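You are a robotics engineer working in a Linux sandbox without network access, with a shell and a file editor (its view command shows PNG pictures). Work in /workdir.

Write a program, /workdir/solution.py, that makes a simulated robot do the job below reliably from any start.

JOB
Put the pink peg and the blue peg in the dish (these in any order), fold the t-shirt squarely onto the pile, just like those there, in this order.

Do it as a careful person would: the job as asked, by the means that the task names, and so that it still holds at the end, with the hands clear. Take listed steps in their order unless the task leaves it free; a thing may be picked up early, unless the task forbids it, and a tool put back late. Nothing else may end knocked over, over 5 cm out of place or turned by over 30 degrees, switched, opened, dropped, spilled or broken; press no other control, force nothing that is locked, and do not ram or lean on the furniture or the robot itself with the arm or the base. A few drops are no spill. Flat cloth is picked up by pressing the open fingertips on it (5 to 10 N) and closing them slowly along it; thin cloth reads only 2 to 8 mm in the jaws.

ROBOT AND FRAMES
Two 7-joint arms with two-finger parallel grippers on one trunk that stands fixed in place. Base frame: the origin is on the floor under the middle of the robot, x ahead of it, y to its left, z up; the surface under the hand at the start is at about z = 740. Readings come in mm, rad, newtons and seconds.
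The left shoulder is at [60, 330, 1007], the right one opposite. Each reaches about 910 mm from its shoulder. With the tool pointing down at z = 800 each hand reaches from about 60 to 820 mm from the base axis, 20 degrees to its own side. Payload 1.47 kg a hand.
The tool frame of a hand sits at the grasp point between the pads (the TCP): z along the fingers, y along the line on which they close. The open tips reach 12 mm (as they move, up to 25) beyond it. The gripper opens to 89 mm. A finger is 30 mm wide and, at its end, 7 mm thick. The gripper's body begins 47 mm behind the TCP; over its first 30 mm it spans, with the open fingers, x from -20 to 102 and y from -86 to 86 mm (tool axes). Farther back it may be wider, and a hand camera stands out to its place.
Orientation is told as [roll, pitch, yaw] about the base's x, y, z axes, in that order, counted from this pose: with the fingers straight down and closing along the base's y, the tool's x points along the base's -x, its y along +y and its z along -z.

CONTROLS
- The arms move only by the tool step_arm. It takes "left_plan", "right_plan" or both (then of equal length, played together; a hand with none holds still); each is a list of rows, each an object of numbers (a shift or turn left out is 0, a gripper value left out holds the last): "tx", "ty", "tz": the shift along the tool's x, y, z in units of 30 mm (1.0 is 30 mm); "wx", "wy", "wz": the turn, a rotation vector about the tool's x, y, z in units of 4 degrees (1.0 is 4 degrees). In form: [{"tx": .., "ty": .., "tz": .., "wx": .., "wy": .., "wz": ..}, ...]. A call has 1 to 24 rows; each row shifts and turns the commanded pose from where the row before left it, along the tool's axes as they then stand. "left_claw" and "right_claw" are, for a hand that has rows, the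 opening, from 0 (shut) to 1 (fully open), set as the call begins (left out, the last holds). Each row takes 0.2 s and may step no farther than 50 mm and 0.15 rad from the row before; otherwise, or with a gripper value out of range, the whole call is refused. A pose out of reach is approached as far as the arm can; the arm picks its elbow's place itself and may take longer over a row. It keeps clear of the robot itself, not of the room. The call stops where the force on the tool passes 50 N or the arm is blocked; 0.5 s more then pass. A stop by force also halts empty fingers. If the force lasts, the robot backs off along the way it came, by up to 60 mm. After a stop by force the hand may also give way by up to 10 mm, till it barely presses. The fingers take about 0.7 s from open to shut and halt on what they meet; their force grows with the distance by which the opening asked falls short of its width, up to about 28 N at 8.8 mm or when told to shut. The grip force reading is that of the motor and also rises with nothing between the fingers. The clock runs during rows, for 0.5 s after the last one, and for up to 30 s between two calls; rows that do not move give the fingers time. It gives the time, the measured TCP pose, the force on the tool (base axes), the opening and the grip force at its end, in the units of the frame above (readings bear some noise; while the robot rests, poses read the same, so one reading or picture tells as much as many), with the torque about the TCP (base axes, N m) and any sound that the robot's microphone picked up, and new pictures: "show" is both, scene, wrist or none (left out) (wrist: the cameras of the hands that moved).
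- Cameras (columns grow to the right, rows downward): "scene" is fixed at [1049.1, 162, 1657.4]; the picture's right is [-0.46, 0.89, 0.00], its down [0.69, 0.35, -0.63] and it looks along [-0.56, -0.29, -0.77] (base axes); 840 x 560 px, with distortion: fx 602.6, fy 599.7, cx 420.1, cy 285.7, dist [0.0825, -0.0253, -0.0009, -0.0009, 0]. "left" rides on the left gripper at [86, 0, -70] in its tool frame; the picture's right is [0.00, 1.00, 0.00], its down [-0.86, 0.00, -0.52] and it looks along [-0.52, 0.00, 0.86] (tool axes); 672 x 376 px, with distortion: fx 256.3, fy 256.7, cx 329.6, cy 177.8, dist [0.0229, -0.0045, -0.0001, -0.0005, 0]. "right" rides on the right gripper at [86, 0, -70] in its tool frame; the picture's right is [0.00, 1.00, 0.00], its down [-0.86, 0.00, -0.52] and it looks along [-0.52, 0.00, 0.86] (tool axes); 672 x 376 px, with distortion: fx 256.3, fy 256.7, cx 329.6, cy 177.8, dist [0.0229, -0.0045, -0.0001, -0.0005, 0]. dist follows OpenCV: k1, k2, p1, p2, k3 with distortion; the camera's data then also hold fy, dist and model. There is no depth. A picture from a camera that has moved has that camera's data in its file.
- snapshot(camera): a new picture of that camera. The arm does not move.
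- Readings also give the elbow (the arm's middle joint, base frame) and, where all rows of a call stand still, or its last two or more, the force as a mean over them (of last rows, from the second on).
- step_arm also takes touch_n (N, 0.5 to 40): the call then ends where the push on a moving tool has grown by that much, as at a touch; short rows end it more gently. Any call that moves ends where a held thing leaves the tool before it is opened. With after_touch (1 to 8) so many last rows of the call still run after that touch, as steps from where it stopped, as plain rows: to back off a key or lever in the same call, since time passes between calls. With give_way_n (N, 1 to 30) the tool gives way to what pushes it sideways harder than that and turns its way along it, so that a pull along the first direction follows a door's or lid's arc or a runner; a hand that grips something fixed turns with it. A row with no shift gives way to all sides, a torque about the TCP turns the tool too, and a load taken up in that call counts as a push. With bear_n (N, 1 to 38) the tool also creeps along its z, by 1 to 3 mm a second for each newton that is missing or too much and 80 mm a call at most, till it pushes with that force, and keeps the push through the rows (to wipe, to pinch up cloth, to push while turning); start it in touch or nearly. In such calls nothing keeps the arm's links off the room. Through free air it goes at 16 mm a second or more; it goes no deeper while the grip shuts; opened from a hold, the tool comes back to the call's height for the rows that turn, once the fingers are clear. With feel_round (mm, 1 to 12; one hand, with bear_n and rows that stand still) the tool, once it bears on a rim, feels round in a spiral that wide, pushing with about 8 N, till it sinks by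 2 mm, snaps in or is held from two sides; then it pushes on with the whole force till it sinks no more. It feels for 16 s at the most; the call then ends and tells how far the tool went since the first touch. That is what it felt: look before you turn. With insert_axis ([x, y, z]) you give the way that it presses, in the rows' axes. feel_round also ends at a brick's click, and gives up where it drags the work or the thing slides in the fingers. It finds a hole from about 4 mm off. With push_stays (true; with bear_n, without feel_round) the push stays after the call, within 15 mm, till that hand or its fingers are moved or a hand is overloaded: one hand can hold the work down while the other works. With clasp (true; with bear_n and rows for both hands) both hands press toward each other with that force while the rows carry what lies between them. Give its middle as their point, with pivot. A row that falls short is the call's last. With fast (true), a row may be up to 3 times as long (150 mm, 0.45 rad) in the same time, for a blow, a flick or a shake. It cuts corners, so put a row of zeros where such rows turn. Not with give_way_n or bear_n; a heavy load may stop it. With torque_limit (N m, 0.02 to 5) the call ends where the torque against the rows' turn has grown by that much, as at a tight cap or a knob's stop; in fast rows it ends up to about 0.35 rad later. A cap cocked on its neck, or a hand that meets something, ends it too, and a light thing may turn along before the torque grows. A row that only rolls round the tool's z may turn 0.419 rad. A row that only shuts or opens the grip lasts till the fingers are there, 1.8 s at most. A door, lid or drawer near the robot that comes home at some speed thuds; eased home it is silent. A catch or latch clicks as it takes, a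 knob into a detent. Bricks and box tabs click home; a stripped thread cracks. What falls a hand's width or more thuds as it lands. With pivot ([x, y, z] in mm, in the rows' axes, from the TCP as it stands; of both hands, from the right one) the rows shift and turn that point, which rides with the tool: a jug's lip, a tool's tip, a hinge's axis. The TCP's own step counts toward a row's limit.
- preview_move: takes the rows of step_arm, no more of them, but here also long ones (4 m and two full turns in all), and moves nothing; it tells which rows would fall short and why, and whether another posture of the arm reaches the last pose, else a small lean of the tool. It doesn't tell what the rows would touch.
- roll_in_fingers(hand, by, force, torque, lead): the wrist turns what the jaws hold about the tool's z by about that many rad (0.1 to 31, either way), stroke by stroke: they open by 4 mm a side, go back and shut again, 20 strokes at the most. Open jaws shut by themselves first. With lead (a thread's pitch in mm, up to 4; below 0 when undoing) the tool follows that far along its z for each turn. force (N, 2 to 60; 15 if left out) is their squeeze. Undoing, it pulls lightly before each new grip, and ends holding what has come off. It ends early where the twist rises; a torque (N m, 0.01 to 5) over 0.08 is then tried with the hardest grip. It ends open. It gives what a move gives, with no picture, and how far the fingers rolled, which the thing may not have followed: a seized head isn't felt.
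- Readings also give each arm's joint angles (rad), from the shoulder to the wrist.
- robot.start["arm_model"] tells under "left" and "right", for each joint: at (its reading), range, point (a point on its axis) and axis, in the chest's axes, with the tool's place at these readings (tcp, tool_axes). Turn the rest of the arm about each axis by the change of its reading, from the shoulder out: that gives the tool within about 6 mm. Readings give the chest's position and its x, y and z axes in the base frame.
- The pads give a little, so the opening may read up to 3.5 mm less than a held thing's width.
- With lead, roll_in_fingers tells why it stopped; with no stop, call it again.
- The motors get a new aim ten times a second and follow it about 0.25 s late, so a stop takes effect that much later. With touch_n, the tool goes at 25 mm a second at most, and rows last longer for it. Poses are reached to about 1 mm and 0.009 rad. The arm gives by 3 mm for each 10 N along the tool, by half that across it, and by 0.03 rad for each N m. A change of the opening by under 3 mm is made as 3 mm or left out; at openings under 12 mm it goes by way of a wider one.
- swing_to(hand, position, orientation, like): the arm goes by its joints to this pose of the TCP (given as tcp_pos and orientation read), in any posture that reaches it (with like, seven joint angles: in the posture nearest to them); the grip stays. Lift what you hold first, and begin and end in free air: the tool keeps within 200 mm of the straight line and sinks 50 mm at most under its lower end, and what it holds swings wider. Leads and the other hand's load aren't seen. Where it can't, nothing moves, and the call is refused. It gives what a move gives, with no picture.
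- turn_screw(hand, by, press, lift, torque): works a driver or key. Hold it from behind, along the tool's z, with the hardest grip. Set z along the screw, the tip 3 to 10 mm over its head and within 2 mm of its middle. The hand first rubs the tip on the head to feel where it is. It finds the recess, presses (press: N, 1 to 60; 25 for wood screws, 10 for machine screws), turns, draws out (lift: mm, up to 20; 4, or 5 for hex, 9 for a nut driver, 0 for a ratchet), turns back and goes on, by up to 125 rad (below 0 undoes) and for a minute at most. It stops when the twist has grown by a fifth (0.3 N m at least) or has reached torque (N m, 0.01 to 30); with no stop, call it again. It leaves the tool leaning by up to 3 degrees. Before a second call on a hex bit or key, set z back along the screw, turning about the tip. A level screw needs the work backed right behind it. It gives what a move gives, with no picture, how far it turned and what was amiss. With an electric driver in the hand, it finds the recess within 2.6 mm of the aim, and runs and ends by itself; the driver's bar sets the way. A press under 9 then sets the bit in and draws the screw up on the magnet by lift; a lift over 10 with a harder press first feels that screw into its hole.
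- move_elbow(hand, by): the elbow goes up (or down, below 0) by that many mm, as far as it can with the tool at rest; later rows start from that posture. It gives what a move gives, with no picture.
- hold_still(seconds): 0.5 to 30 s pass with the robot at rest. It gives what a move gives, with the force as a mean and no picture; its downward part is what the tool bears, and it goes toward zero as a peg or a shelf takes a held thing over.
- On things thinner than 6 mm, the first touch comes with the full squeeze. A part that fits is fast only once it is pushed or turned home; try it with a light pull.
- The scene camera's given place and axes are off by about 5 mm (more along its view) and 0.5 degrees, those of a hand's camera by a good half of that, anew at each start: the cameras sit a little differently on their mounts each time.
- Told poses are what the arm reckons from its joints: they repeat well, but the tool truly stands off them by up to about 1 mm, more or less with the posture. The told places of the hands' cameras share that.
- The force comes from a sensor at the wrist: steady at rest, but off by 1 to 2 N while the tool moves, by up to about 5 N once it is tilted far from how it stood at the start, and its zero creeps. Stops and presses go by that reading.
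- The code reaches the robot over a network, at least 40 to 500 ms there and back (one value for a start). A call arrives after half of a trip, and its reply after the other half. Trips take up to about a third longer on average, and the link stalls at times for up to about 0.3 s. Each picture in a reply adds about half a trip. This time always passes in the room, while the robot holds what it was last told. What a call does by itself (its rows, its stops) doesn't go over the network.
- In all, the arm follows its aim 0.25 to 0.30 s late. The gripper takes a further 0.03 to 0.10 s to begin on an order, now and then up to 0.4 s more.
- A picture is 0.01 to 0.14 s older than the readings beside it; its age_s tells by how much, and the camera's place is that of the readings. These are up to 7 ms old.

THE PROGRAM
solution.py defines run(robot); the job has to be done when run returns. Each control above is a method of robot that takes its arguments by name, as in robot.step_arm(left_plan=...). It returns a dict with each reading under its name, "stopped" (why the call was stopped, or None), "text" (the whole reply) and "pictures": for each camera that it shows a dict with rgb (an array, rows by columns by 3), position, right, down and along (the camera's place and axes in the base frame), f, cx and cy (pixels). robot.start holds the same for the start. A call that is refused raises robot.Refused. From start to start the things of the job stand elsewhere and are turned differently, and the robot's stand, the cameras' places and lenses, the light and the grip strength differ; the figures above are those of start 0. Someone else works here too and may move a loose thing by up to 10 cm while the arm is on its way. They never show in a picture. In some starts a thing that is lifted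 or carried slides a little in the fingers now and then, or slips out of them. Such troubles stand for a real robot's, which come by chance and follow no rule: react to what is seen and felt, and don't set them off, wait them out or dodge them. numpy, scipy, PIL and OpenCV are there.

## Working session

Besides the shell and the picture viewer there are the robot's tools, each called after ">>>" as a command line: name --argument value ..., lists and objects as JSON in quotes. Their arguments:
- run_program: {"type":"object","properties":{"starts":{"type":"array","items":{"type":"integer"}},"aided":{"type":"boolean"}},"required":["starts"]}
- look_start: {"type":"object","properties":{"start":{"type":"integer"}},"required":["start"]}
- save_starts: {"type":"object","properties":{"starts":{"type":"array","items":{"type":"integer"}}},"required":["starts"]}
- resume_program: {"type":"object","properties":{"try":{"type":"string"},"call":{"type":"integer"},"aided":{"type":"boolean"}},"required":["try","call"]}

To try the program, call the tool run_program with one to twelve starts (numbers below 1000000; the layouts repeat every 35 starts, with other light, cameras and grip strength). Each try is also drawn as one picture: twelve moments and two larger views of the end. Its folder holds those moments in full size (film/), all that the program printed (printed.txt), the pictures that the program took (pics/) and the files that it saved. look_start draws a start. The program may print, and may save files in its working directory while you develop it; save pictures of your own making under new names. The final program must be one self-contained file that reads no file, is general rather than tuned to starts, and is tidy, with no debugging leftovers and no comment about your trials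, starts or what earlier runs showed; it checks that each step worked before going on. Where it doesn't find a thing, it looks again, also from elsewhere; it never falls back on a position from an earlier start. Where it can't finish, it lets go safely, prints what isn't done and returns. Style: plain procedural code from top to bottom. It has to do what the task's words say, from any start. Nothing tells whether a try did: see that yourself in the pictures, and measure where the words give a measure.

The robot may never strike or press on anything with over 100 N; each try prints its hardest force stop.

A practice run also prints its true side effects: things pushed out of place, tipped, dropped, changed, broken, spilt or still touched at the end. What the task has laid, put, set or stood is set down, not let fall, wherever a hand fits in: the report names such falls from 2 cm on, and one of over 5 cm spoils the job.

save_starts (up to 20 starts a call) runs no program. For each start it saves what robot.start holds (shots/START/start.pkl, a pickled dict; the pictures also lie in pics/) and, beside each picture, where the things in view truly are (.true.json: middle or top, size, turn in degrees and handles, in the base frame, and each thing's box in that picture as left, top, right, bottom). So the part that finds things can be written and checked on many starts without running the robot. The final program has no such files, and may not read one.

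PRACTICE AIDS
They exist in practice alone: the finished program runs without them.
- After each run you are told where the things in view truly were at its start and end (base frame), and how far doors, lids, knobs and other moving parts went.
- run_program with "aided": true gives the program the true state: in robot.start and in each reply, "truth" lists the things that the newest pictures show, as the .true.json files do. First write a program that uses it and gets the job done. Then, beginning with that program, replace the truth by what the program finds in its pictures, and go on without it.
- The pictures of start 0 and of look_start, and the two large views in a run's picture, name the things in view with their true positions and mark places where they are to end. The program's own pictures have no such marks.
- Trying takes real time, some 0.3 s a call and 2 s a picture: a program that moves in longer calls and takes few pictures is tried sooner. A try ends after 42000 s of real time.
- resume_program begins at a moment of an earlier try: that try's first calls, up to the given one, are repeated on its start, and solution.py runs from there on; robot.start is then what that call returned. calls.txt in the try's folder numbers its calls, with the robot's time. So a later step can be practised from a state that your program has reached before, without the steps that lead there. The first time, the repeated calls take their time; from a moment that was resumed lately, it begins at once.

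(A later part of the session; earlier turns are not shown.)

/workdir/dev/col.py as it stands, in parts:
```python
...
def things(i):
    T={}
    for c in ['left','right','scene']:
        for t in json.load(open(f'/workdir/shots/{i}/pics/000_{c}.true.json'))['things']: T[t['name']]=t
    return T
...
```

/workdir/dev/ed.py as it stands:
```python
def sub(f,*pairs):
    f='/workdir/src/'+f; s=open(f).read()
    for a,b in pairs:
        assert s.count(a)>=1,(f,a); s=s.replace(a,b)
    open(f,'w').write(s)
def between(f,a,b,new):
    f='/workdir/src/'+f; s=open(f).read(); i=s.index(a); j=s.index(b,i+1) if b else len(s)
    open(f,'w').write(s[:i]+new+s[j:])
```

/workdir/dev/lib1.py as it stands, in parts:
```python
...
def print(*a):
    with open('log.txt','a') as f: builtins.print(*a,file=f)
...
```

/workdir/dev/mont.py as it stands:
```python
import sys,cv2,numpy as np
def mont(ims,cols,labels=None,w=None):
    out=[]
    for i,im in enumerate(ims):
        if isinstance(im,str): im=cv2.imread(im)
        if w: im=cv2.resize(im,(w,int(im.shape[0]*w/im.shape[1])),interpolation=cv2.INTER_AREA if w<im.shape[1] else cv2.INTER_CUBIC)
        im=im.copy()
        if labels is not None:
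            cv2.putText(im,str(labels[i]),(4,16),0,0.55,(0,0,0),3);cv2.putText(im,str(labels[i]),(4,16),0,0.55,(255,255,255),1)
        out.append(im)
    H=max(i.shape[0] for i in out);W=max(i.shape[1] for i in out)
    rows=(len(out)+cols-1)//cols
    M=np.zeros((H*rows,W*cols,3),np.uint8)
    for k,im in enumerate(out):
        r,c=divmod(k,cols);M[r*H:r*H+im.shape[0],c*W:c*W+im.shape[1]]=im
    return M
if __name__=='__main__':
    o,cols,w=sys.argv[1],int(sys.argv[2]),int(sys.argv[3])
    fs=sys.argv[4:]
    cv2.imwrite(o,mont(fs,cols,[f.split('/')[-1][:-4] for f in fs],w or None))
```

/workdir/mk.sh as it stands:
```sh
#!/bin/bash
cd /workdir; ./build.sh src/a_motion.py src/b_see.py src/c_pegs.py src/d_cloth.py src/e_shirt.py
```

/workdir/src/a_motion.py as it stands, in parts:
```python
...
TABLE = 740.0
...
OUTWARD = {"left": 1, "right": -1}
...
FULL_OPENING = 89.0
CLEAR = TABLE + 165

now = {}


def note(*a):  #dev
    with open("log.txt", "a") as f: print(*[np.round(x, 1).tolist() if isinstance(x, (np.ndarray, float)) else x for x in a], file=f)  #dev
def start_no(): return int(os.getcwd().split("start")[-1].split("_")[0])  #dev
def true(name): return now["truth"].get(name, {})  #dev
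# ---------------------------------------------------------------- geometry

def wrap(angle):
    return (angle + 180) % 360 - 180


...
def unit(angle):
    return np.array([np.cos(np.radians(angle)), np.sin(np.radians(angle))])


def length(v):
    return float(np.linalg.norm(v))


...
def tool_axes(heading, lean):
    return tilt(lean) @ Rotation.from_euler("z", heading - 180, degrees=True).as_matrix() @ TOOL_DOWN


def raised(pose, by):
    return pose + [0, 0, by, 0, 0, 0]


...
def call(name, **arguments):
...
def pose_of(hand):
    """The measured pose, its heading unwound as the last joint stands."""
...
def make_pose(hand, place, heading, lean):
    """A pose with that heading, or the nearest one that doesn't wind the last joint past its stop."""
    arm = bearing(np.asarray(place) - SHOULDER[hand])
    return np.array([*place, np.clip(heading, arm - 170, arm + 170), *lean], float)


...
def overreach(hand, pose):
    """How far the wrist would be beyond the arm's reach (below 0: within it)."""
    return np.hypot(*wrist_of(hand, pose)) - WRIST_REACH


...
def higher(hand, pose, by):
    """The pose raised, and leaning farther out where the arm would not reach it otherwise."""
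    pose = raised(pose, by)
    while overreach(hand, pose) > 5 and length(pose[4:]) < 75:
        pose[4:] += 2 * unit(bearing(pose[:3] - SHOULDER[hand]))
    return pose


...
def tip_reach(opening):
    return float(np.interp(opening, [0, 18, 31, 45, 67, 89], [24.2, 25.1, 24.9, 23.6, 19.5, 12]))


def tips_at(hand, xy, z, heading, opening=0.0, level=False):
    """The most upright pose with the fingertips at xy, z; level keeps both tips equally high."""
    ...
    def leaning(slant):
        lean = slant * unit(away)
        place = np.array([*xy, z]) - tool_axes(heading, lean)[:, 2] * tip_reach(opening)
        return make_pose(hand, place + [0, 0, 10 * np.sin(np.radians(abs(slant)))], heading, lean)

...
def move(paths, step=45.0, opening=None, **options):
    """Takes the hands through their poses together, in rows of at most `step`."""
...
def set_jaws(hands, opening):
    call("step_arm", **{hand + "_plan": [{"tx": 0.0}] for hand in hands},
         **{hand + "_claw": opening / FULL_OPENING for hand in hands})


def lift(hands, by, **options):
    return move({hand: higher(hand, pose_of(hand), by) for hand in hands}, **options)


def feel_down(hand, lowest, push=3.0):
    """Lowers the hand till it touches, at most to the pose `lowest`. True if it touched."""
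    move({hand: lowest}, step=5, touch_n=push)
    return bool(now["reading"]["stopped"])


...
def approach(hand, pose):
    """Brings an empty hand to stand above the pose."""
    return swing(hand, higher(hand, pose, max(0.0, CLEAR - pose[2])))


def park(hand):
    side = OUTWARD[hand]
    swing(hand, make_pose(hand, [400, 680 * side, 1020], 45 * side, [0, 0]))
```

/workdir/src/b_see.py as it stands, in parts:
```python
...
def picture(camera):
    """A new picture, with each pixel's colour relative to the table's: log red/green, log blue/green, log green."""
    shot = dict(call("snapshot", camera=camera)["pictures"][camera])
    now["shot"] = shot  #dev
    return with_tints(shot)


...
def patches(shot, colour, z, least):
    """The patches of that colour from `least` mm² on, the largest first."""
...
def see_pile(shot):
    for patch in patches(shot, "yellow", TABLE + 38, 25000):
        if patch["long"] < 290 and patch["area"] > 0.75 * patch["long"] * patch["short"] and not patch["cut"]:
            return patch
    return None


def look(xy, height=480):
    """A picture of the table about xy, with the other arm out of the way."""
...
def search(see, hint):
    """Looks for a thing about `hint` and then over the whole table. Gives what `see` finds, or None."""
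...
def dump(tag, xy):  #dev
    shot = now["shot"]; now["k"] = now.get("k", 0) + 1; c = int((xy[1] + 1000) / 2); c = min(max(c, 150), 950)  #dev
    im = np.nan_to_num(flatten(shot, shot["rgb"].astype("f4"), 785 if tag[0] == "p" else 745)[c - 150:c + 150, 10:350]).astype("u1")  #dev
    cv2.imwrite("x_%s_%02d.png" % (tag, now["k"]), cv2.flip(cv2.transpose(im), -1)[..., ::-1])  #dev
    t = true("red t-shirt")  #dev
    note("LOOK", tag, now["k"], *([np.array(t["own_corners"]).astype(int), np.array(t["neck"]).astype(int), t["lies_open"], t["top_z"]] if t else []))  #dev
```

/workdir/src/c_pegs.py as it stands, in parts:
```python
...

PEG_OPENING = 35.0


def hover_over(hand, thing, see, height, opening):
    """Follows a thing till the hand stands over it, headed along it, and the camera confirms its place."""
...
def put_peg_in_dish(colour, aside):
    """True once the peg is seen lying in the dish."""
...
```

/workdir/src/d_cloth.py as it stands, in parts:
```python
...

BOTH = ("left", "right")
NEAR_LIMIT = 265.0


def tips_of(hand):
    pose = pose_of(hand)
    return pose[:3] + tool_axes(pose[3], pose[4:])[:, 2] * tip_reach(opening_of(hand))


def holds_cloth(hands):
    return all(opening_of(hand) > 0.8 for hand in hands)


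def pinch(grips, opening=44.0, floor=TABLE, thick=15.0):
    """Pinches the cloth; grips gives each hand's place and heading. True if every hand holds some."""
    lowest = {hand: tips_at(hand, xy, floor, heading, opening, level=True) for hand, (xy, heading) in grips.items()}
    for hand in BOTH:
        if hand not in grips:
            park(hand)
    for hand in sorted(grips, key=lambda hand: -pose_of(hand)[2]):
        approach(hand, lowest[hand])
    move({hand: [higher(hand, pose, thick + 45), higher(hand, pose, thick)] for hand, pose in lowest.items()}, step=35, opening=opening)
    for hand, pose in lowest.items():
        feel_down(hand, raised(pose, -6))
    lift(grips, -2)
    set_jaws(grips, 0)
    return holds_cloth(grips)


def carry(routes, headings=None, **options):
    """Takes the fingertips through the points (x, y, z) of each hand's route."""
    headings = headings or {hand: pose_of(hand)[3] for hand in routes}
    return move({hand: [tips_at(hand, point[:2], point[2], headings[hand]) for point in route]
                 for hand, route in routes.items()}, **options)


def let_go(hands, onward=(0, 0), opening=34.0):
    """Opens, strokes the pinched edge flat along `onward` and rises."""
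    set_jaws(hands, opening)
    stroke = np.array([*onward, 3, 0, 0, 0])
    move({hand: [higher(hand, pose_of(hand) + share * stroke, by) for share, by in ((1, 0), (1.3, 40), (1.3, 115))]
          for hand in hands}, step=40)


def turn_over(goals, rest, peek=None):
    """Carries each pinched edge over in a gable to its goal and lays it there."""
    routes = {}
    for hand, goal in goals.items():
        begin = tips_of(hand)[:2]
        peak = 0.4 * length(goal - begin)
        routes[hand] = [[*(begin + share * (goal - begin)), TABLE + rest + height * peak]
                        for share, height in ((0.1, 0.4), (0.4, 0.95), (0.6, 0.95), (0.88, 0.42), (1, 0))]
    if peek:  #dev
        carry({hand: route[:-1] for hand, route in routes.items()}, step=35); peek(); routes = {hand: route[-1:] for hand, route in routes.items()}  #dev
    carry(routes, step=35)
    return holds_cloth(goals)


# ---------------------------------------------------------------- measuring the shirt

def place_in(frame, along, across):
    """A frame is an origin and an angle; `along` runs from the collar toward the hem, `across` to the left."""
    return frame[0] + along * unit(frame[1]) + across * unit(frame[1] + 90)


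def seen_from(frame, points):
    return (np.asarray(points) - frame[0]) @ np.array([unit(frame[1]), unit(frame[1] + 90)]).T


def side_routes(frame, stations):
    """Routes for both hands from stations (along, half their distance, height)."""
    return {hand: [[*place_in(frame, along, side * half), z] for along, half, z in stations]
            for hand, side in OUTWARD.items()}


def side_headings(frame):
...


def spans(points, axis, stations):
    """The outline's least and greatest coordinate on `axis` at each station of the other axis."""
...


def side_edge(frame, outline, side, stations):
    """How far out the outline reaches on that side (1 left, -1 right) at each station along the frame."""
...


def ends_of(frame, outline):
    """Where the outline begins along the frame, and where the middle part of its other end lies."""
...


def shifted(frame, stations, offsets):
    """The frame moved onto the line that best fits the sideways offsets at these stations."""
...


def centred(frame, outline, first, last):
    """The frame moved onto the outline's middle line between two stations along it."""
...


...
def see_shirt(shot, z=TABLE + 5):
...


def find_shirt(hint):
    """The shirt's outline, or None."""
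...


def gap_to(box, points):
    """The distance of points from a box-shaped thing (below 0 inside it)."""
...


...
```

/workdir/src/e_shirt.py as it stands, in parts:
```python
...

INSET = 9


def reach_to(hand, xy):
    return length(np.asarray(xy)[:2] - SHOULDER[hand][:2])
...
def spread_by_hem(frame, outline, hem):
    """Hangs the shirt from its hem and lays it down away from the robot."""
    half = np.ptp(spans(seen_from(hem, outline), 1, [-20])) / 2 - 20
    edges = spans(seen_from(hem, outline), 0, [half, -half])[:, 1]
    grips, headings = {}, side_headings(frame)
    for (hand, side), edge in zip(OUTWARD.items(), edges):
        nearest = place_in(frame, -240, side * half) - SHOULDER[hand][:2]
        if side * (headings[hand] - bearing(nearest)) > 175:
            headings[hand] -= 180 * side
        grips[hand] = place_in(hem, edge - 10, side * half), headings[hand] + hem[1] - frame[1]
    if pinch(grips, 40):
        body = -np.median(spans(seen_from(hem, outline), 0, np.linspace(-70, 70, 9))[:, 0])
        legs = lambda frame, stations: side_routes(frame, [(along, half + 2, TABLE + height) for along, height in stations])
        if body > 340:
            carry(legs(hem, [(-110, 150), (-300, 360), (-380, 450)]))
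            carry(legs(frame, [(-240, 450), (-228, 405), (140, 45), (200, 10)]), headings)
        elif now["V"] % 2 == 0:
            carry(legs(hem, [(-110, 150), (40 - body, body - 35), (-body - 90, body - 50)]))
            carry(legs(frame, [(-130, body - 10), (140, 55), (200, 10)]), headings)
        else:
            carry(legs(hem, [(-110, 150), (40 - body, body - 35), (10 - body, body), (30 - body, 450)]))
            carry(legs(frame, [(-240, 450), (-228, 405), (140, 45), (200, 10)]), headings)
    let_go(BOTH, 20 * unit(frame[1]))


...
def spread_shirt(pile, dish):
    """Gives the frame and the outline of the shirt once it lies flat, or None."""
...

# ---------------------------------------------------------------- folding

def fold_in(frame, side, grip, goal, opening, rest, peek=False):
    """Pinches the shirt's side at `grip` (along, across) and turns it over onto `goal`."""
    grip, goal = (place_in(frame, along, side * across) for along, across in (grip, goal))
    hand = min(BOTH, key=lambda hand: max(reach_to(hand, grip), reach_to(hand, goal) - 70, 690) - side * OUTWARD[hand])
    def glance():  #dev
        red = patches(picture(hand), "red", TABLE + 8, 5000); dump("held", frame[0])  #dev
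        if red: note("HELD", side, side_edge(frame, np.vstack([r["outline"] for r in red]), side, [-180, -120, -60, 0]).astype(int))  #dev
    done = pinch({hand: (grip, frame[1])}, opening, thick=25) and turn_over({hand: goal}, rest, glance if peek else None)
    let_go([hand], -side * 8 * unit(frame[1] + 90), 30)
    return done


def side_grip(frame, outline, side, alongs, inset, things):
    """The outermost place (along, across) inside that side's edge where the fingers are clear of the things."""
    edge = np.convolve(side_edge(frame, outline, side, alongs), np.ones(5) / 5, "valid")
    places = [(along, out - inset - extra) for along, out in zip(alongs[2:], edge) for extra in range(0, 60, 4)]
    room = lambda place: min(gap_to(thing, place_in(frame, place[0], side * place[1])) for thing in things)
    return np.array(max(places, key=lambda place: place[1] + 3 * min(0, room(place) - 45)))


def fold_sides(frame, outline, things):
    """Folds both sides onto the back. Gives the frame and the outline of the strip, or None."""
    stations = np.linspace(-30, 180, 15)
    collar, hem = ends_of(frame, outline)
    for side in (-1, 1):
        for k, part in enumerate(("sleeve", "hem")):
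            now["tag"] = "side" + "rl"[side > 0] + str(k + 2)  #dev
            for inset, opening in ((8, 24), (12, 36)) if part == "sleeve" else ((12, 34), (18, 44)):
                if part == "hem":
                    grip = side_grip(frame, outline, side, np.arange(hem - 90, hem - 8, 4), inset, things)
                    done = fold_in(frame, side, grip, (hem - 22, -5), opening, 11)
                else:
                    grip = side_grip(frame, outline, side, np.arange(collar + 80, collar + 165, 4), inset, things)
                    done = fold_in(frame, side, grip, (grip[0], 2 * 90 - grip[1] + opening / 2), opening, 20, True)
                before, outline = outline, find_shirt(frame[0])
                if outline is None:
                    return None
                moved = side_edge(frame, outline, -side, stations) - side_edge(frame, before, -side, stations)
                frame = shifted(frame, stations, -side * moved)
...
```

```bash
cd /workdir && for s in 18 9 32 5 3 31 8 26; do echo "== $s"; grep -E '^(SIDE|END)' runs/012_start$s/log.txt | sed 's/SIDE //' | cut -c1-170; done; rm -f viz/a.jpg; python - <<'E'
import sys,glob;sys.path.insert(0,'dev')
from mont import *
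ims=[];lab=[]
for r,s in (('012',18),('012',9),('012',5),('013',9),('013',5),('013',18)):
    fs=sorted(glob.glob(f'runs/{r}_start{s}/x_side*.png'),key=lambda f:f[-6:])
    for f in fs[:4]:
        ims.append(cv2.imread(f)[20:320,30:270]);lab.append(f'{r} {s} {f.split("x_")[1][4:6]}')
cv2.imwrite('viz/a.jpg',mont(ims,8,lab,240))
E
```

```text
== 18
-1 hem True 190.0 158.0 [486.0, -36.0] 0.0 [80, 210, 222, 158, 157, 159, 159] [93, 149, 149, 91, 86, 80, 72] 774.0
-1 sleeve True -92.0 156.0 [486.0, -36.0] 0.0 [80, 210, 222, 158, 159, 159, 159] [65, 73, 81, 87, 86, 80, 72] 776.0
1 hem True 208.0 164.0 [486.0, -36.0] -2.3 [60, 137, 195, 174, 94, 74, 71] [71, 76, 84, 88, 85, 81, 72] 776.0
1 sleeve True -53.8 199.2 [486.1, -34.1] -2.3 [59, 69, 73, 76, 76, 74, 71] [71, 78, 84, 88, 85, 81, 72] 774.0
END [-113.8, -85.6] [115.5, 87.5] [-81, -79, -81, -81, -83, -85, -83, -82] [86, 84, 82, 81, 86, 86, 86, 86] 821.0 [402.0, -398.0, 771.0] -76.0
== 9
-1 hem True 193.5 156.1 [488.6, -111.5] -7.0 [106, 178, 201, 160, 160, 159, 156] [101, 158, 167, 135, 80, 78, 77] 774.0
-1 sleeve True -84.1 169.2 [488.6, -111.5] -7.0 [106, 178, 199, 160, 160, 159, 156] [63, 73, 80, 83, 84, 80, 77] 773.0
1 hem True 203.2 153.9 [488.5, -112.4] -6.6 [84, 151, 172, 159, 97, 76, 71] [54, 67, 79, 84, 85, 80, 75] 773.0
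1 sleeve True -63.1 174.8 [488.6, -111.4] -7.1 [69, 77, 84, 90, 87, 79, 72] [55, 67, 78, 83, 86, 80, 75] 788.0
END [-102.0, -95.5] [123.4, 87.9] [-90, -92, -93, -95, -94, -94, -92, -92] [84, 84, 85, 87, 84, 84, 84, 79] 828.0 [386.0, -486.0, 771.0] -95.0
== 32
-1 hem True 190.4 157.2 [496.6, -68.4] -15.8 [99, 172, 194, 158, 155, 156, 157] [93, 149, 166, 135, 80, 80, 75] 774.0
-1 sleeve True -62.3 166.2 [496.6, -68.4] -15.8 [104, 172, 194, 158, 155, 156, 157] [58, 64, 71, 78, 81, 80, 75] 787.0
1 hem True 200.6 152.9 [496.6, -68.1] -17.0 [75, 150, 179, 130, 99, 86, 83] [58, 65, 72, 77, 82, 79, 75] 787.0
1 sleeve True -53.9 181.5 [496.6, -68.1] -17.0 [77, 88, 89, 92, 91, 91, 84] [58, 65, 72, 77, 82, 79, 75] 793.0
END [-109.1, -92.8] [112.9, 94.8] [-87, -87, -86, -88, -91, -91, -92, -92] [86, 89, 93, 93, 94, 94, 91, 85] 822.0 [435.0, -405.0, 771.0] -92.0
== 5
-1 hem True 195.5 158.5 [497.2, 5.3] -7.9 [123, 224, 216, 162, 158, 158, 158] [102, 164, 163, 98, 82, 79, 79] 773.0
-1 sleeve True -96.1 168.8 [497.2, 5.3] -7.9 [123, 224, 216, 162, 160, 158, 158] [62, 72, 80, 86, 84, 82, 79] 782.0
1 hem True 202.7 158.3 [497.1, 4.8] -9.5 [85, 165, 214, 171, 100, 84, 84] [65, 74, 81, 86, 84, 82, 78] 782.0
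1 sleeve False -67.4 207.0 [497.1, 4.8] -9.5 [85, 164, 206, 169, 100, 84, 84] [63, 73, 81, 85, 84, 82, 78] 782.0
1 sleeve True -69.3 200.0 [497.1, 4.5] -9.4 [73, 77, 74, 80, 84, 84, 82] [62, 73, 81, 85, 86, 82, 78] 780.0
END [-115.4, -95.6] [121.0, 85.7] [-88, -89, -89, -92, -92, -93, -93, -94] [84, 81, 79, 78, 80, 81, 81, 80] 819.0 [403.0, -331.0, 771.0] -87.0
== 3
-1 hem True 191.8 158.6 [490.2, -99.7] -0.5 [106, 184, 195, 157, 156, 156, 157] [105, 157, 170, 98, 79, 79, 78] 776.0
-1 sleeve True -78.6 176.4 [490.2, -99.7] -0.5 [104, 184, 195, 157, 156, 156, 157] [73, 83, 82, 86, 83, 81, 78] 774.0
1 hem True 203.9 151.6 [490.2, -101.7] -0.5 [80, 164, 177, 165, 98, 74, 69] [65, 79, 80, 86, 85, 81, 78] 775.0
1 sleeve True -63.8 178.3 [490.2, -101.7] -0.5 [62, 84, 89, 89, 84, 76, 69] [65, 77, 80, 86, 85, 81, 78] 784.0
END [-114.2, -92.4] [114.5, 88.0] [-89, -88, -87, -85, -86, -87, -83, -80] [84, 84, 81, 80, 82, 81, 78, 79] 826.0 [384.0, -492.0, 771.0] -95.0
== 31
-1 hem True 193.5 160.1 [484.0, 383.7] -25.4 [93, 219, 214, 161, 161, 160, 160] [97, 148, 168, 129, 77, 75, 71] 768.0
-1 sleeve True -78.1 173.9 [484.0, 383.7] -25.3 [91, 216, 216, 161, 161, 161, 159] [64, 77, 83, 82, 80, 76, 70] 783.0
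1 hem True 208.6 154.0 [483.2, 382.0] -26.4 [63, 158, 212, 173, 109, 96, 87] [57, 72, 81, 82, 81, 76, 71] 783.0
1 sleeve True -61.1 207.5 [482.5, 380.6] -25.9 [35, 84, 84, 86, 87, 93, 88] [53, 71, 80, 83, 81, 76, 71] 789.0
END [-118.8, -89.5] [108.4, 108.4] [-89, -88, -88, -87, -88, -86, -85, -85] [97, 95, 102, 103, 103, 105, 107, 107] 819.0 [378.0, 53.0, 771.0] -114.0
== 8
-1 hem True 196.2 159.4 [498.7, 314.3] -24.6 [122, 194, 197, 161, 161, 161, 160] [100, 158, 147, 93, 69, 69, 66] 770.0
-1 sleeve True -100.0 167.1 [499.0, 315.1] -24.6 [121, 193, 196, 160, 161, 161, 160] [64, 73, 78, 76, 75, 72, 67] 783.0
1 hem True 202.5 159.9 [499.2, 315.4] -25.7 [88, 159, 186, 118, 91, 82, 80] [65, 74, 79, 76, 75, 72, 68] 783.0
1 sleeve True -65.7 182.8 [499.2, 315.4] -25.7 [72, 85, 83, 84, 84, 83, 79] [65, 73, 79, 76, 75, 72, 68] 786.0
END [-98.7, -100.9] [127.2, 81.2] [-80, -83, -87, -89, -93, -96, -99, -100] [79, 80, 80, 79, 79, 80, 79, 78] 820.0 [388.0, 10.0, 771.0] -74.0
== 26
-1 hem True 191.9 162.3 [497.5, 205.0] -21.4 [99, 219, 221, 158, 160, 160, 159] [85, 144, 191, 152, 76, 53, 47] 767.0
-1 sleeve True -60.9 190.8 [497.5, 205.0] -21.4 [97, 219, 221, 158, 159, 160, 159] [39, 53, 57, 59, 55, 52, 46] 785.0
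1 hem True 206.7 157.4 [497.4, 204.8] -24.9 [75, 155, 216, 163, 97, 83, 80] [47, 59, 61, 61, 54, 53, 48] 784.0
1 sleeve True -57.4 215.5 [497.3, 204.7] -24.9 [75, 86, 95, 93, 90, 85, 81] [44, 58, 62, 61, 55, 53, 48] 778.0
END [-112.9, -87.1] [123.7, 81.5] [-86, -86, -86, -84, -85, -86, -86, -82] [81, 80, 79, 80, 78, 79, 78, 77] 822.0 [331.0, -109.0, 771.0] -82.0
```

View /workdir/viz/a.jpg

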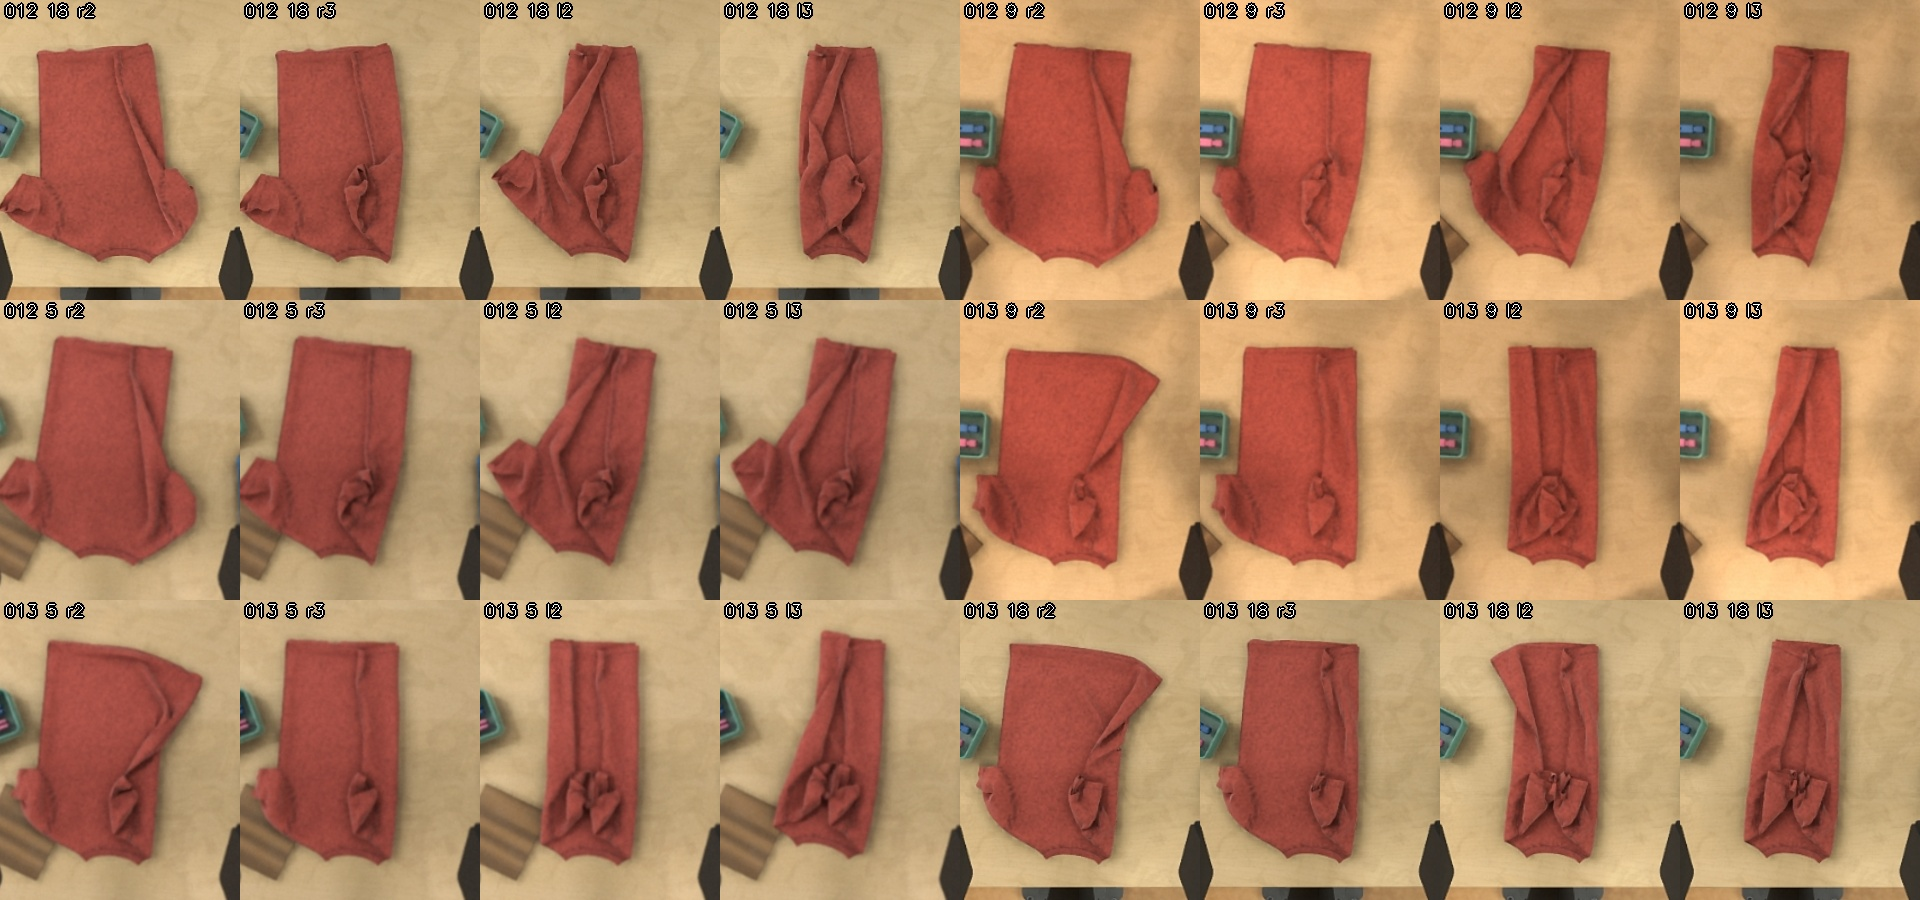

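```bash
cd /workdir && cp -r src /tmp/src_v4 && PYTHONPATH=dev python - <<'E'
from ed import *
between('d_cloth.py','def pinch(grips','def carry(','''def pinch_pose(hand, xy, floor, heading, opening):
    """The pose for a pinch, turned from the heading where that spares the hand much leaning."""
    poses = {turn: tips_at(hand, xy, floor, heading + turn, opening, level=True) for turn in range(-40, 41, 10)}
    strain = lambda pose: max(length(pose[4:]) - 20, 0) + max(overreach(hand, pose), 0)
    return poses[min(poses, key=lambda turn: abs(turn) / 2 + strain(poses[turn]))]


def pinch(grips, opening=44.0, floor=TABLE, thick=15.0):
    """Pinches the cloth; grips gives each hand's place and heading. True if every hand holds some."""
    lowest = {hand: pinch_pose(hand, xy, floor, heading, opening) for hand, (xy, heading) in grips.items()}
    for hand in BOTH:
        if hand not in grips:
            park(hand)
    for hand in sorted(grips, key=lambda hand: -pose_of(hand)[2]):
        approach(hand, lowest[hand])
    move({hand: [higher(hand, pose, thick + 45), higher(hand, pose, thick)] for hand, pose in lowest.items()},
         step=35, opening=opening)
    if now["reading"]["stopped"]:
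        return False
    for hand, pose in lowest.items():
        feel_down(hand, raised(pose, -6))
    lift(grips, -2)
    set_jaws(grips, 0)
    return holds_cloth(grips)


''')
between('d_cloth.py','def turn_over(','# ---------------------------------------------------------------- measuring','''def gable(hand, goal, rest):
    """The route that turns a pinched edge over and lays it at the goal, `rest` above the table."""
    begin = tips_of(hand)[:2]
    peak = 0.4 * length(goal - begin)
    return np.array([[*(begin + share * (goal - begin)), TABLE + rest + height * peak]
                     for share, height in ((0.1, 0.4), (0.4, 0.95), (0.6, 0.95), (0.88, 0.42), (1, 0))])


''')
sub('e_shirt.py',('''        if body > 340:
            carry(legs(hem, [(-110, 150), (-300, 360), (-380, 450)]))
            carry(legs(frame, [(-240, 450), (-228, 405), (140, 45), (200, 10)]), headings)
        elif now["V"] % 2 == 0:
            carry(legs(hem, [(-110, 150), (40 - body, body - 35), (-body - 90, body - 50)]))
            carry(legs(frame, [(-130, body - 10), (140, 55), (200, 10)]), headings)
        else:
            carry(legs(hem, [(-110, 150), (40 - body, body - 35), (10 - body, body), (30 - body, 450)]))
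            carry(legs(frame, [(-240, 450), (-228, 405), (140, 45), (200, 10)]), headings)
''','''        if body > 340:
            carry(legs(hem, [(-110, 150), (-300, 360), (-380, 450)]))
        else:
            carry(legs(hem, [(-110, 150), (40 - body, body - 35), (10 - body, body), (30 - body, 450)]))
        carry(legs(frame, [(-240, 450), (-228, 405), (140, 45), (200, 10)]), headings)
'''))
between('e_shirt.py','# ---------------------------------------------------------------- folding',None,'''# ---------------------------------------------------------------- folding

def crease_seen(hand, frame, side):
    """How far out the hand's camera sees the crease beside the chest, or None."""
    cloth = patches(picture(hand), "red", TABLE + 8, 5000)
    dump("held", frame[0])  #dev
    if not cloth:
        return None
    edge = side_edge(frame, np.vstack([part["outline"] for part in cloth]), side, np.arange(-160, -30, 10))
    edge = edge[(edge > 65) & (edge < 135)]
    note("HELD", side, edge.astype(int))  #dev
    return np.median(edge) if len(edge) > 4 else None


def fold_in(frame, side, grip, goal, opening, rest, crease=None):
    """Pinches the shirt's side at `grip` (along, across) and turns it over onto `goal`.

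    With `crease`, the hand looks just before it lands and draws on till the crease lies that far out.
    """
    grip, goal = (place_in(frame, along, side * across) for along, across in (grip, goal))
    inward = -side * unit(frame[1] + 90)
    hand = min(BOTH, key=lambda hand: max(reach_to(hand, grip), reach_to(hand, goal) - 70, 690) - side * OUTWARD[hand])
    done = pinch({hand: (grip, frame[1])}, opening, thick=25)
    if done:
        route = gable(hand, goal, rest)
        if crease:
            carry({hand: route[:-1]}, step=35)
            route, seen = route[-1:], crease_seen(hand, frame, side)
            if seen is not None:
                route[0, :2] += np.clip(2 * (seen - 5 - crease), -10, 45) * inward
        carry({hand: route}, step=35)
        done = holds_cloth([hand])
    let_go([hand], 8 * inward, 30)
    return done


def side_grip(frame, outline, side, alongs, inset, things):
    """The outermost place (along, across) inside that side's edge where the fingers are clear of the things."""
    edge = np.convolve(side_edge(frame, outline, side, alongs), np.ones(5) / 5, "valid")
    places = [(along, out - inset - extra) for along, out in zip(alongs[2:], edge) for extra in range(0, 60, 4)]
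    room = lambda place: min(gap_to(thing, place_in(frame, place[0], side * place[1])) for thing in things)
    return np.array(max(places, key=lambda place: place[1] + 3 * min(0, room(place) - 45)))


def fold_side(frame, outline, side, things):
    """Folds a side onto the back, the sleeve and then the hem's corner. Gives the new frame and outline, or None."""
    collar, hem = ends_of(frame, outline)
    by_sleeve, by_hem = np.arange(collar + 80, collar + 165, 4), np.arange(hem - 90, hem - 8, 4)
    stations, misses = np.linspace(-30, 180, 15), 0
    for _ in range(5):
        inset, opening = (8, 24) if misses == 0 else (12, 36)
        if side_edge(frame, outline, side, by_sleeve).max() > 125:
            grip = side_grip(frame, outline, side, by_sleeve, inset, things)
            goal = grip[0], 2 * (CREASE + 8 - 3 * side) - grip[1] + opening / 2
            done = fold_in(frame, side, grip, goal, opening, 20, CREASE)
            now["tag"] = "side" + "rl"[side > 0] + "2"  #dev
        elif side_edge(frame, outline, side, by_hem).max() > 117:
            grip = side_grip(frame, outline, side, by_hem, inset + 4, things)
            goal = hem - 22, 2 * (HEM_CREASE - 6 * side) - grip[1] + opening / 2
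            done = fold_in(frame, side, grip, goal, opening + 10, 11)
            now["tag"] = "side" + "rl"[side > 0] + "3"  #dev
        else:
            return frame, outline
        misses = 0 if done else misses + 1
        before, outline = outline, find_shirt(frame[0])
        if outline is None:
            break
        moved = side_edge(frame, outline, -side, stations) - side_edge(frame, before, -side, stations)
        frame = shifted(frame, stations, -side * moved)
        note("SIDE", side, now["tag"][-1], done, grip, frame[0], frame[1], *[side_edge(frame, outline, s, np.linspace(-180, 180, 7)).astype(int) for s in (1, -1)], true("red t-shirt").get("top_z"))  #dev
    return None


def turn_hem_over(frame, outline, inset):
    """Turns the hem's half of the strip over toward the collar, its middle onto the chest's middle line."""
    collar, hem = ends_of(frame, outline)
    right, left = np.median(spans(seen_from(frame, outline), 1, [hem - 15, hem - 25, hem - 35]), axis=0)
    half = np.clip((left - right) / 2 - 22, 54, 65)
    places = [(left + right) / 2 + side * half for side in (1, -1)]
    edges = spans(seen_from(frame, outline), 0, places)[:, 1] - inset
    note("STRIP", frame[0], frame[1], collar, hem, left, right, edges)  #dev
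    if pinch({hand: (place_in(frame, edge, across), frame[1] + 90 * OUTWARD[hand])
              for hand, edge, across in zip(BOTH, edges, places)}, thick=25):
        carry({hand: gable(hand, place_in(frame, 2 * (collar + FOLD_AT) - edge, OUTWARD[hand] * half), 12)
               for hand, edge in zip(BOTH, edges)}, step=35)
    let_go(BOTH, -20 * unit(frame[1]))


def fold_in_half(frame, outline):
    """Folds the strip into a packet. Gives its frame and outline, or None."""
    for inset in (10, 18, 26):
        collar = ends_of(frame, outline)[0]
        frame = centred(frame, outline, collar + 50, collar + FOLD_AT)
        turn_hem_over(frame, outline, inset)
        now["tag"] = "fold"  #dev
        outline = find_shirt(place_in(frame, -80, 0))
        if outline is None:
            return None
        if np.ptp(ends_of(frame, outline)) < 270:
            return frame, outline
    return None


# ---------------------------------------------------------------- onto the pile

def find_pile(hint):
    pile = search(see_pile, hint)
    return pile and (see_pile(look(pile["middle"], 400)) or pile)


def pile_frame(pile):
    """The pile's frame; `along` runs away from the robot, toward the collars."""
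    return pile["middle"], wrap(2 * pile["axis"]) / 2


def laying_routes(frame, size):
    """Routes that lower a hanging packet onto the frame's far end and lay it down toward the robot."""
    return side_routes(frame, [(along - size / 2, GRIP_HALF, PILE_TOP + height) for along, height in
                               ((size + 25, 245), (size + 25, 200), (size - 30, 165), (72, 50), (22, 20))])


def shortfall(frame, size):
    """How far to the left of the frame the packet would have to lie for the left hand to lay it there."""
    for aside in range(0, 200, 5):
        route = laying_routes((place_in(frame, 0, aside), frame[1]), size)["left"]
        if all(overreach("left", tips_at("left", point[:2], point[2], frame[1] + 90)) <= 0 for point in route):
            break
    return aside


def slide_pile(frame, by):
    """Slides the pile that far to the left along the table, with both fingertips against its lowest shirt."""
    side = -np.sign(by)
    heading, lean = frame[1] + 90 * side, -side * 25 * unit(frame[1] + 90)

    def pose(across, height):
        tips = np.array([*place_in(frame, 0, across), TABLE + height])
        return make_pose("right", tips - tool_axes(heading, lean)[:, 2] * tip_reach(FULL_OPENING), heading, lean)

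    touch = side * (PILE_WIDTH / 2 + 6)
    park("left")
    approach("right", pose(touch + 35 * side, 12))
    move({"right": pose(touch + 35 * side, 45)}, opening=FULL_OPENING)
    move({"right": [pose(touch + 35 * side, 12), pose(touch + by, 12)]}, step=8, touch_n=15)
    move({"right": [pose(touch + by + 30 * side, 14), pose(touch + by + 45 * side, 140)]}, step=30)


def lay_on_pile(frame, outline, goal, floor):
    """Lifts the packet by its fold and lays it on the pile toward the robot, its collar up. True if it was held.

    On the table the fold is the packet's far end, on the pile its near end.
    """
    near, far = seen_from(frame, outline)[:, 0].min(), seen_from(frame, outline)[:, 0].max()
    frame = centred(frame, outline, near + 45, far - 35)
    way, points = 1 if floor == TABLE else -1, seen_from(frame, outline)
    edges = spans(points, 0, [GRIP_HALF, -GRIP_HALF])[:, max(way, 0)]
    size = (way * (edges.mean() - points[:, 0])).max() - (0 if floor == TABLE else 16)
    note("PACKET", frame[0], frame[1], size, np.ptp(spans(points, 1, np.linspace(near + 40, far - 15, 5)), axis=1), "PILE", *goal, true("folded yellow t-shirt").get("centre"), true("folded yellow t-shirt").get("yaw"))  #dev
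    done = pinch({hand: (place_in(frame, edge - 12 * way, side * GRIP_HALF), frame[1] + 90 * side)
                  for (hand, side), edge in zip(OUTWARD.items(), edges)}, floor=floor, thick=45)
    if done:
        routes = laying_routes(goal, size)
        carry(side_routes(frame, [(edges.mean() - 60 * way, GRIP_HALF, floor + 160),
                                  (edges.mean() - 100 * way, GRIP_HALF, PILE_TOP + 260)]), step=35)
        carry({hand: route[:1] for hand, route in routes.items()}, side_headings(goal), step=30)
        call("hold_still", seconds=0.5)
        carry({hand: route[1:] for hand, route in routes.items()}, side_headings(goal), step=30)
    let_go(BOTH, -20 * unit(goal[1]), 44)
    return done


def misfit(frame):
    """The packet's outline on the pile, and by how much its edges (near, far, right, left) stand beyond the pile's."""
    shirt = see_shirt(look(frame[0], 400), PILE_TOP + 10)
    dump("pile", frame[0])  #dev
    if shirt is None:
        return None, np.full(4, np.inf)
    points = seen_from(frame, shirt["outline"])
    sides = spans(points, 1, np.linspace(-80, 60, 8))
    note("END", points.min(axis=0), points.max(axis=0), *sides.T.astype(int), true("red t-shirt").get("top_z"), true("folded yellow t-shirt").get("centre"), true("folded yellow t-shirt").get("yaw"))  #dev
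    ends = np.array([-points[:, 0].min(), points[:, 0].max()]) - PILE_LENGTH / 2
    return shirt["outline"], np.append(ends, np.median(sides, axis=0) * [-1, 1] - PILE_WIDTH / 2)


def put_on_pile(frame, outline, pile):
    """True once the packet is seen lying squarely on the pile."""
    home = pile_frame(pile)
    if shortfall(home, 216) > 5:
        slide_pile(home, shortfall(home, 216) + 10)
    for _ in range(3):
        pile = find_pile(pile["middle"])
        if pile is None:
            return False
        goal = pile_frame(pile)
        now["tag"] = "fold"  #dev
        if lay_on_pile(frame, outline, goal, TABLE):
            break
        outline = find_shirt(place_in(frame, -80, 0))
        if outline is None:
            return False
    outline, beyond = misfit(goal)
    if outline is not None and 14 < max(abs(beyond[0] - beyond[1]), abs(beyond[2] - beyond[3])) / 2 < 50:
        lay_on_pile(goal, outline, goal, PILE_TOP)
        outline, beyond = misfit(goal)
    astray = seen_from(goal, home[0])[1]
    if astray < -15:
        slide_pile(goal, astray)
        misfit(home)  #dev
    return np.abs(beyond).max() < 25


def fold_shirt_onto_pile():
    """Gives None when done, else the step that failed."""
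    dish, pile = search(see_dish, now["dish"]), find_pile((480, -400))
    if pile is None or dish is None:
        return "finding the pile and the dish"
    shirt = spread_shirt(pile, dish)
    if shirt is None:
        return "spreading it"
    for side in (-1, 1):
        shirt = fold_side(*shirt, side, (pile, dish))
        if shirt is None:
            return "folding its sides in"
    shirt = fold_in_half(*shirt)
    if shirt is None:
        return "folding it in half"
    return None if put_on_pile(*shirt, pile) else "laying it squarely on the pile"


def run(robot):
    now.update(robot=robot, reading=robot.start, dish=np.array([480.0, 400.0]), mat={})
    now.update(n=0, truth={t["name"]: t for t in robot.start.get("truth") or []})  #dev
    for colour, aside in (("pink", 13.5), ("blue", -13.5)):
        if not put_peg_in_dish(colour, aside):
            print(f"Not done: the {colour} peg is not in the dish.")
    failed = fold_shirt_onto_pile()
    if failed:
        print(f"Not done: the t-shirt is not folded onto the pile; {failed} failed.")
    for hand in BOTH:
        park(hand)
''')
sub('e_shirt.py',('INSET = 9\n\n\n',''))
sub('d_cloth.py',('BOTH = ("left", "right")\nNEAR_LIMIT = 265.0\n\n\n',''))
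sub('c_pegs.py',('PEG_OPENING = 35.0\n\n\n',''))
sub('a_motion.py',('CLEAR = TABLE + 165\n','''CLEAR = TABLE + 165
BOTH = ("left", "right")

PEG_OPENING = 35.0
NEAR_LIMIT = 265.0                      # no cloth is laid nearer to the robot
INSET = 9.0                             # how far inside its tip a sleeve is pinched
PILE_LENGTH, PILE_WIDTH, PILE_TOP = 229.0, 189.0, TABLE + 42
CREASE, HEM_CREASE = 91.0, 65.0         # the side creases' distance from the middle line
FOLD_AT = 235.0                         # the cross fold's distance from the collar
GRIP_HALF = 62.0                        # half the hands' distance on the packet
'''))
E
./mk.sh; cat dev/fake.py | head -50; python /tmp/t.py 2>&1 | tail -5; grep -v '^#' /tmp/fake_start18/log.txt | grep -v '^HEM' | cut -c1-200 | tail -12
```

```text
built
# kinematic stand-in to catch python errors before a long run
import sys,pickle,os,numpy as np,json
sys.path.insert(0,'/workdir');sys.path.insert(0,'/workdir/dev')
from scipy.spatial.transform import Rotation as Rot
R0=np.diag([-1.,1.,-1.])
class Fake:
    class Refused(Exception): pass
    def __init__(s,i):
        s.start=pickle.load(open(f'/workdir/shots/{i}/start.pkl','rb')); s.r=dict(s.start); s.t=0
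        from col import things
        s.start['truth']=list(things(i).values())
        s.R={h:Rot.from_euler('xyz',s.r[h+'_orientation']).as_matrix()@R0 for h in('left','right')}
        s.p={h:np.array(s.r[h+'_tcp_pos'],float) for h in s.R}
    def step_arm(s,**k):
        s.r=dict(s.r); s.r['stopped']=None; s.r['pictures']={}; s.r['truth']=[]
        for h in s.R:
            rows=k.get(h+'_plan')
            if not rows: continue
            assert len(rows)<=24
            for row in rows:
                t=np.array([row.get(a,0) for a in('tx','ty','tz')])*30; w=np.radians(np.array([row.get(a,0) for a in('wx','wy','wz')])*4)
                m=3 if k.get('fast') else 1
                assert np.linalg.norm(t)<=50*m and np.linalg.norm(w)<=0.15*m,(t,w)
                s.p[h]=s.p[h]+s.R[h]@t; s.R[h]=s.R[h]@Rot.from_rotvec(w).as_matrix()
            if h+'_claw' in k: assert 0<=k[h+'_claw']<=1; s.r[h+'_gripper_width']=max(k[h+'_claw']*89,4)
            s.r[h+'_tcp_pos']=s.p[h].tolist(); s.r[h+'_orientation']=Rot.from_matrix(s.R[h]@R0).as_euler('xyz').tolist()
            import solution as S
            z=s.R[h][:,2]; lean=np.degrees(np.arccos(np.clip(-z[2],-1,1)))*S.unit(S.bearing(z)); hd=S.bearing((S.tilt(lean).T@s.R[h])[:,0])
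            q=list(s.r[h+'_joint angles']); q[6]=np.radians(S.wrap(hd-S.bearing(s.p[h]-S.SHOULDER[h])))*S.OUTWARD[h]; s.r[h+'_joint angles']=q
            n=len(rows)
        s.t+=n*.2+.5; s.r['t']=s.t
        return s.r
    def swing_to(s,hand,position,orientation,like):
        s.r=dict(s.r); s.p[hand]=np.array(position); s.R[hand]=Rot.from_euler('xyz',orientation).as_matrix()@R0
        s.r[hand+'_tcp_pos']=position; s.r[hand+'_orientation']=orientation; s.r[hand+'_joint angles']=like; s.r['stopped']=None
        assert np.isfinite(like).all(); return s.r
    def snapshot(s,camera): return {'pictures':{camera:s.start['pictures']['scene']}}
    def hold_still(s,seconds): return s.r
if __name__=='__main__':
    import solution as S
    for i in map(int,sys.argv[1:]):
        d=f'/tmp/fake_start{i}'; os.makedirs(d,exist_ok=True); os.chdir(d); open('log.txt','w')
        S.now.clear()
        if hasattr(S,'frame'):
            S.put_peg_in_dish=lambda *a:True
            f0=S.frame
            def fr():
                S.now['truth']['red t-shirt'].update(own_corners=[[660,160,742],[660,-160,742],[350,-230,742],[350,230,742]],neck=[260,0,742]); return f0()
            S.frame=fr
        S.run(Fake(i)); print(i,'ok',S.now['reading']['t'])
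['056_right.png', '069_right.png', '091_right.png', '106_right.png', '119_right.png', '132_right.png', '133_right.png', '146_right.png', '148_right.png', '163_right.png']
Not done: the t-shirt is not folded onto the pile; folding its sides in failed.
LOOK held 10 [[646, -408, 741], [718, -398, 741], [777, -499, 741], [668, -326, 741]] [809, -422, 745] 0.2 851.0
HELD -1 []
LOOK sider2 11 [[646, -408, 741], [718, -398, 741], [777, -499, 741], [668, -326, 741]] [809, -422, 745] 0.2 851.0
SIDE -1 2 True [-60.5, 199.0] [469.5, -17.7] -1.0 [92, 193, 196, 157, 158, 155, 154] [125, 204, 207, 158, 157, 156, 155] 851.0
LOOK held 12 [[646, -408, 741], [718, -398, 741], [777, -499, 741], [668, -326, 741]] [809, -422, 745] 0.2 851.0
HELD -1 []
LOOK sider2 13 [[646, -408, 741], [718, -398, 741], [777, -499, 741], [668, -326, 741]] [809, -422, 745] 0.2 851.0
SIDE -1 2 True [-60.5, 199.0] [469.5, -17.7] -1.0 [92, 193, 196, 157, 158, 155, 154] [125, 204, 207, 158, 157, 156, 155] 851.0
LOOK held 14 [[646, -408, 741], [718, -398, 741], [777, -499, 741], [668, -326, 741]] [809, -422, 745] 0.2 851.0
HELD -1 []
LOOK sider2 15 [[646, -408, 741], [718, -398, 741], [777, -499, 741], [668, -326, 741]] [809, -422, 745] 0.2 851.0
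SIDE -1 2 True [-60.5, 199.0] [469.5, -17.7] -1.0 [92, 193, 196, 157, 158, 155, 154] [125, 204, 207, 158, 157, 156, 155] 851.0
```

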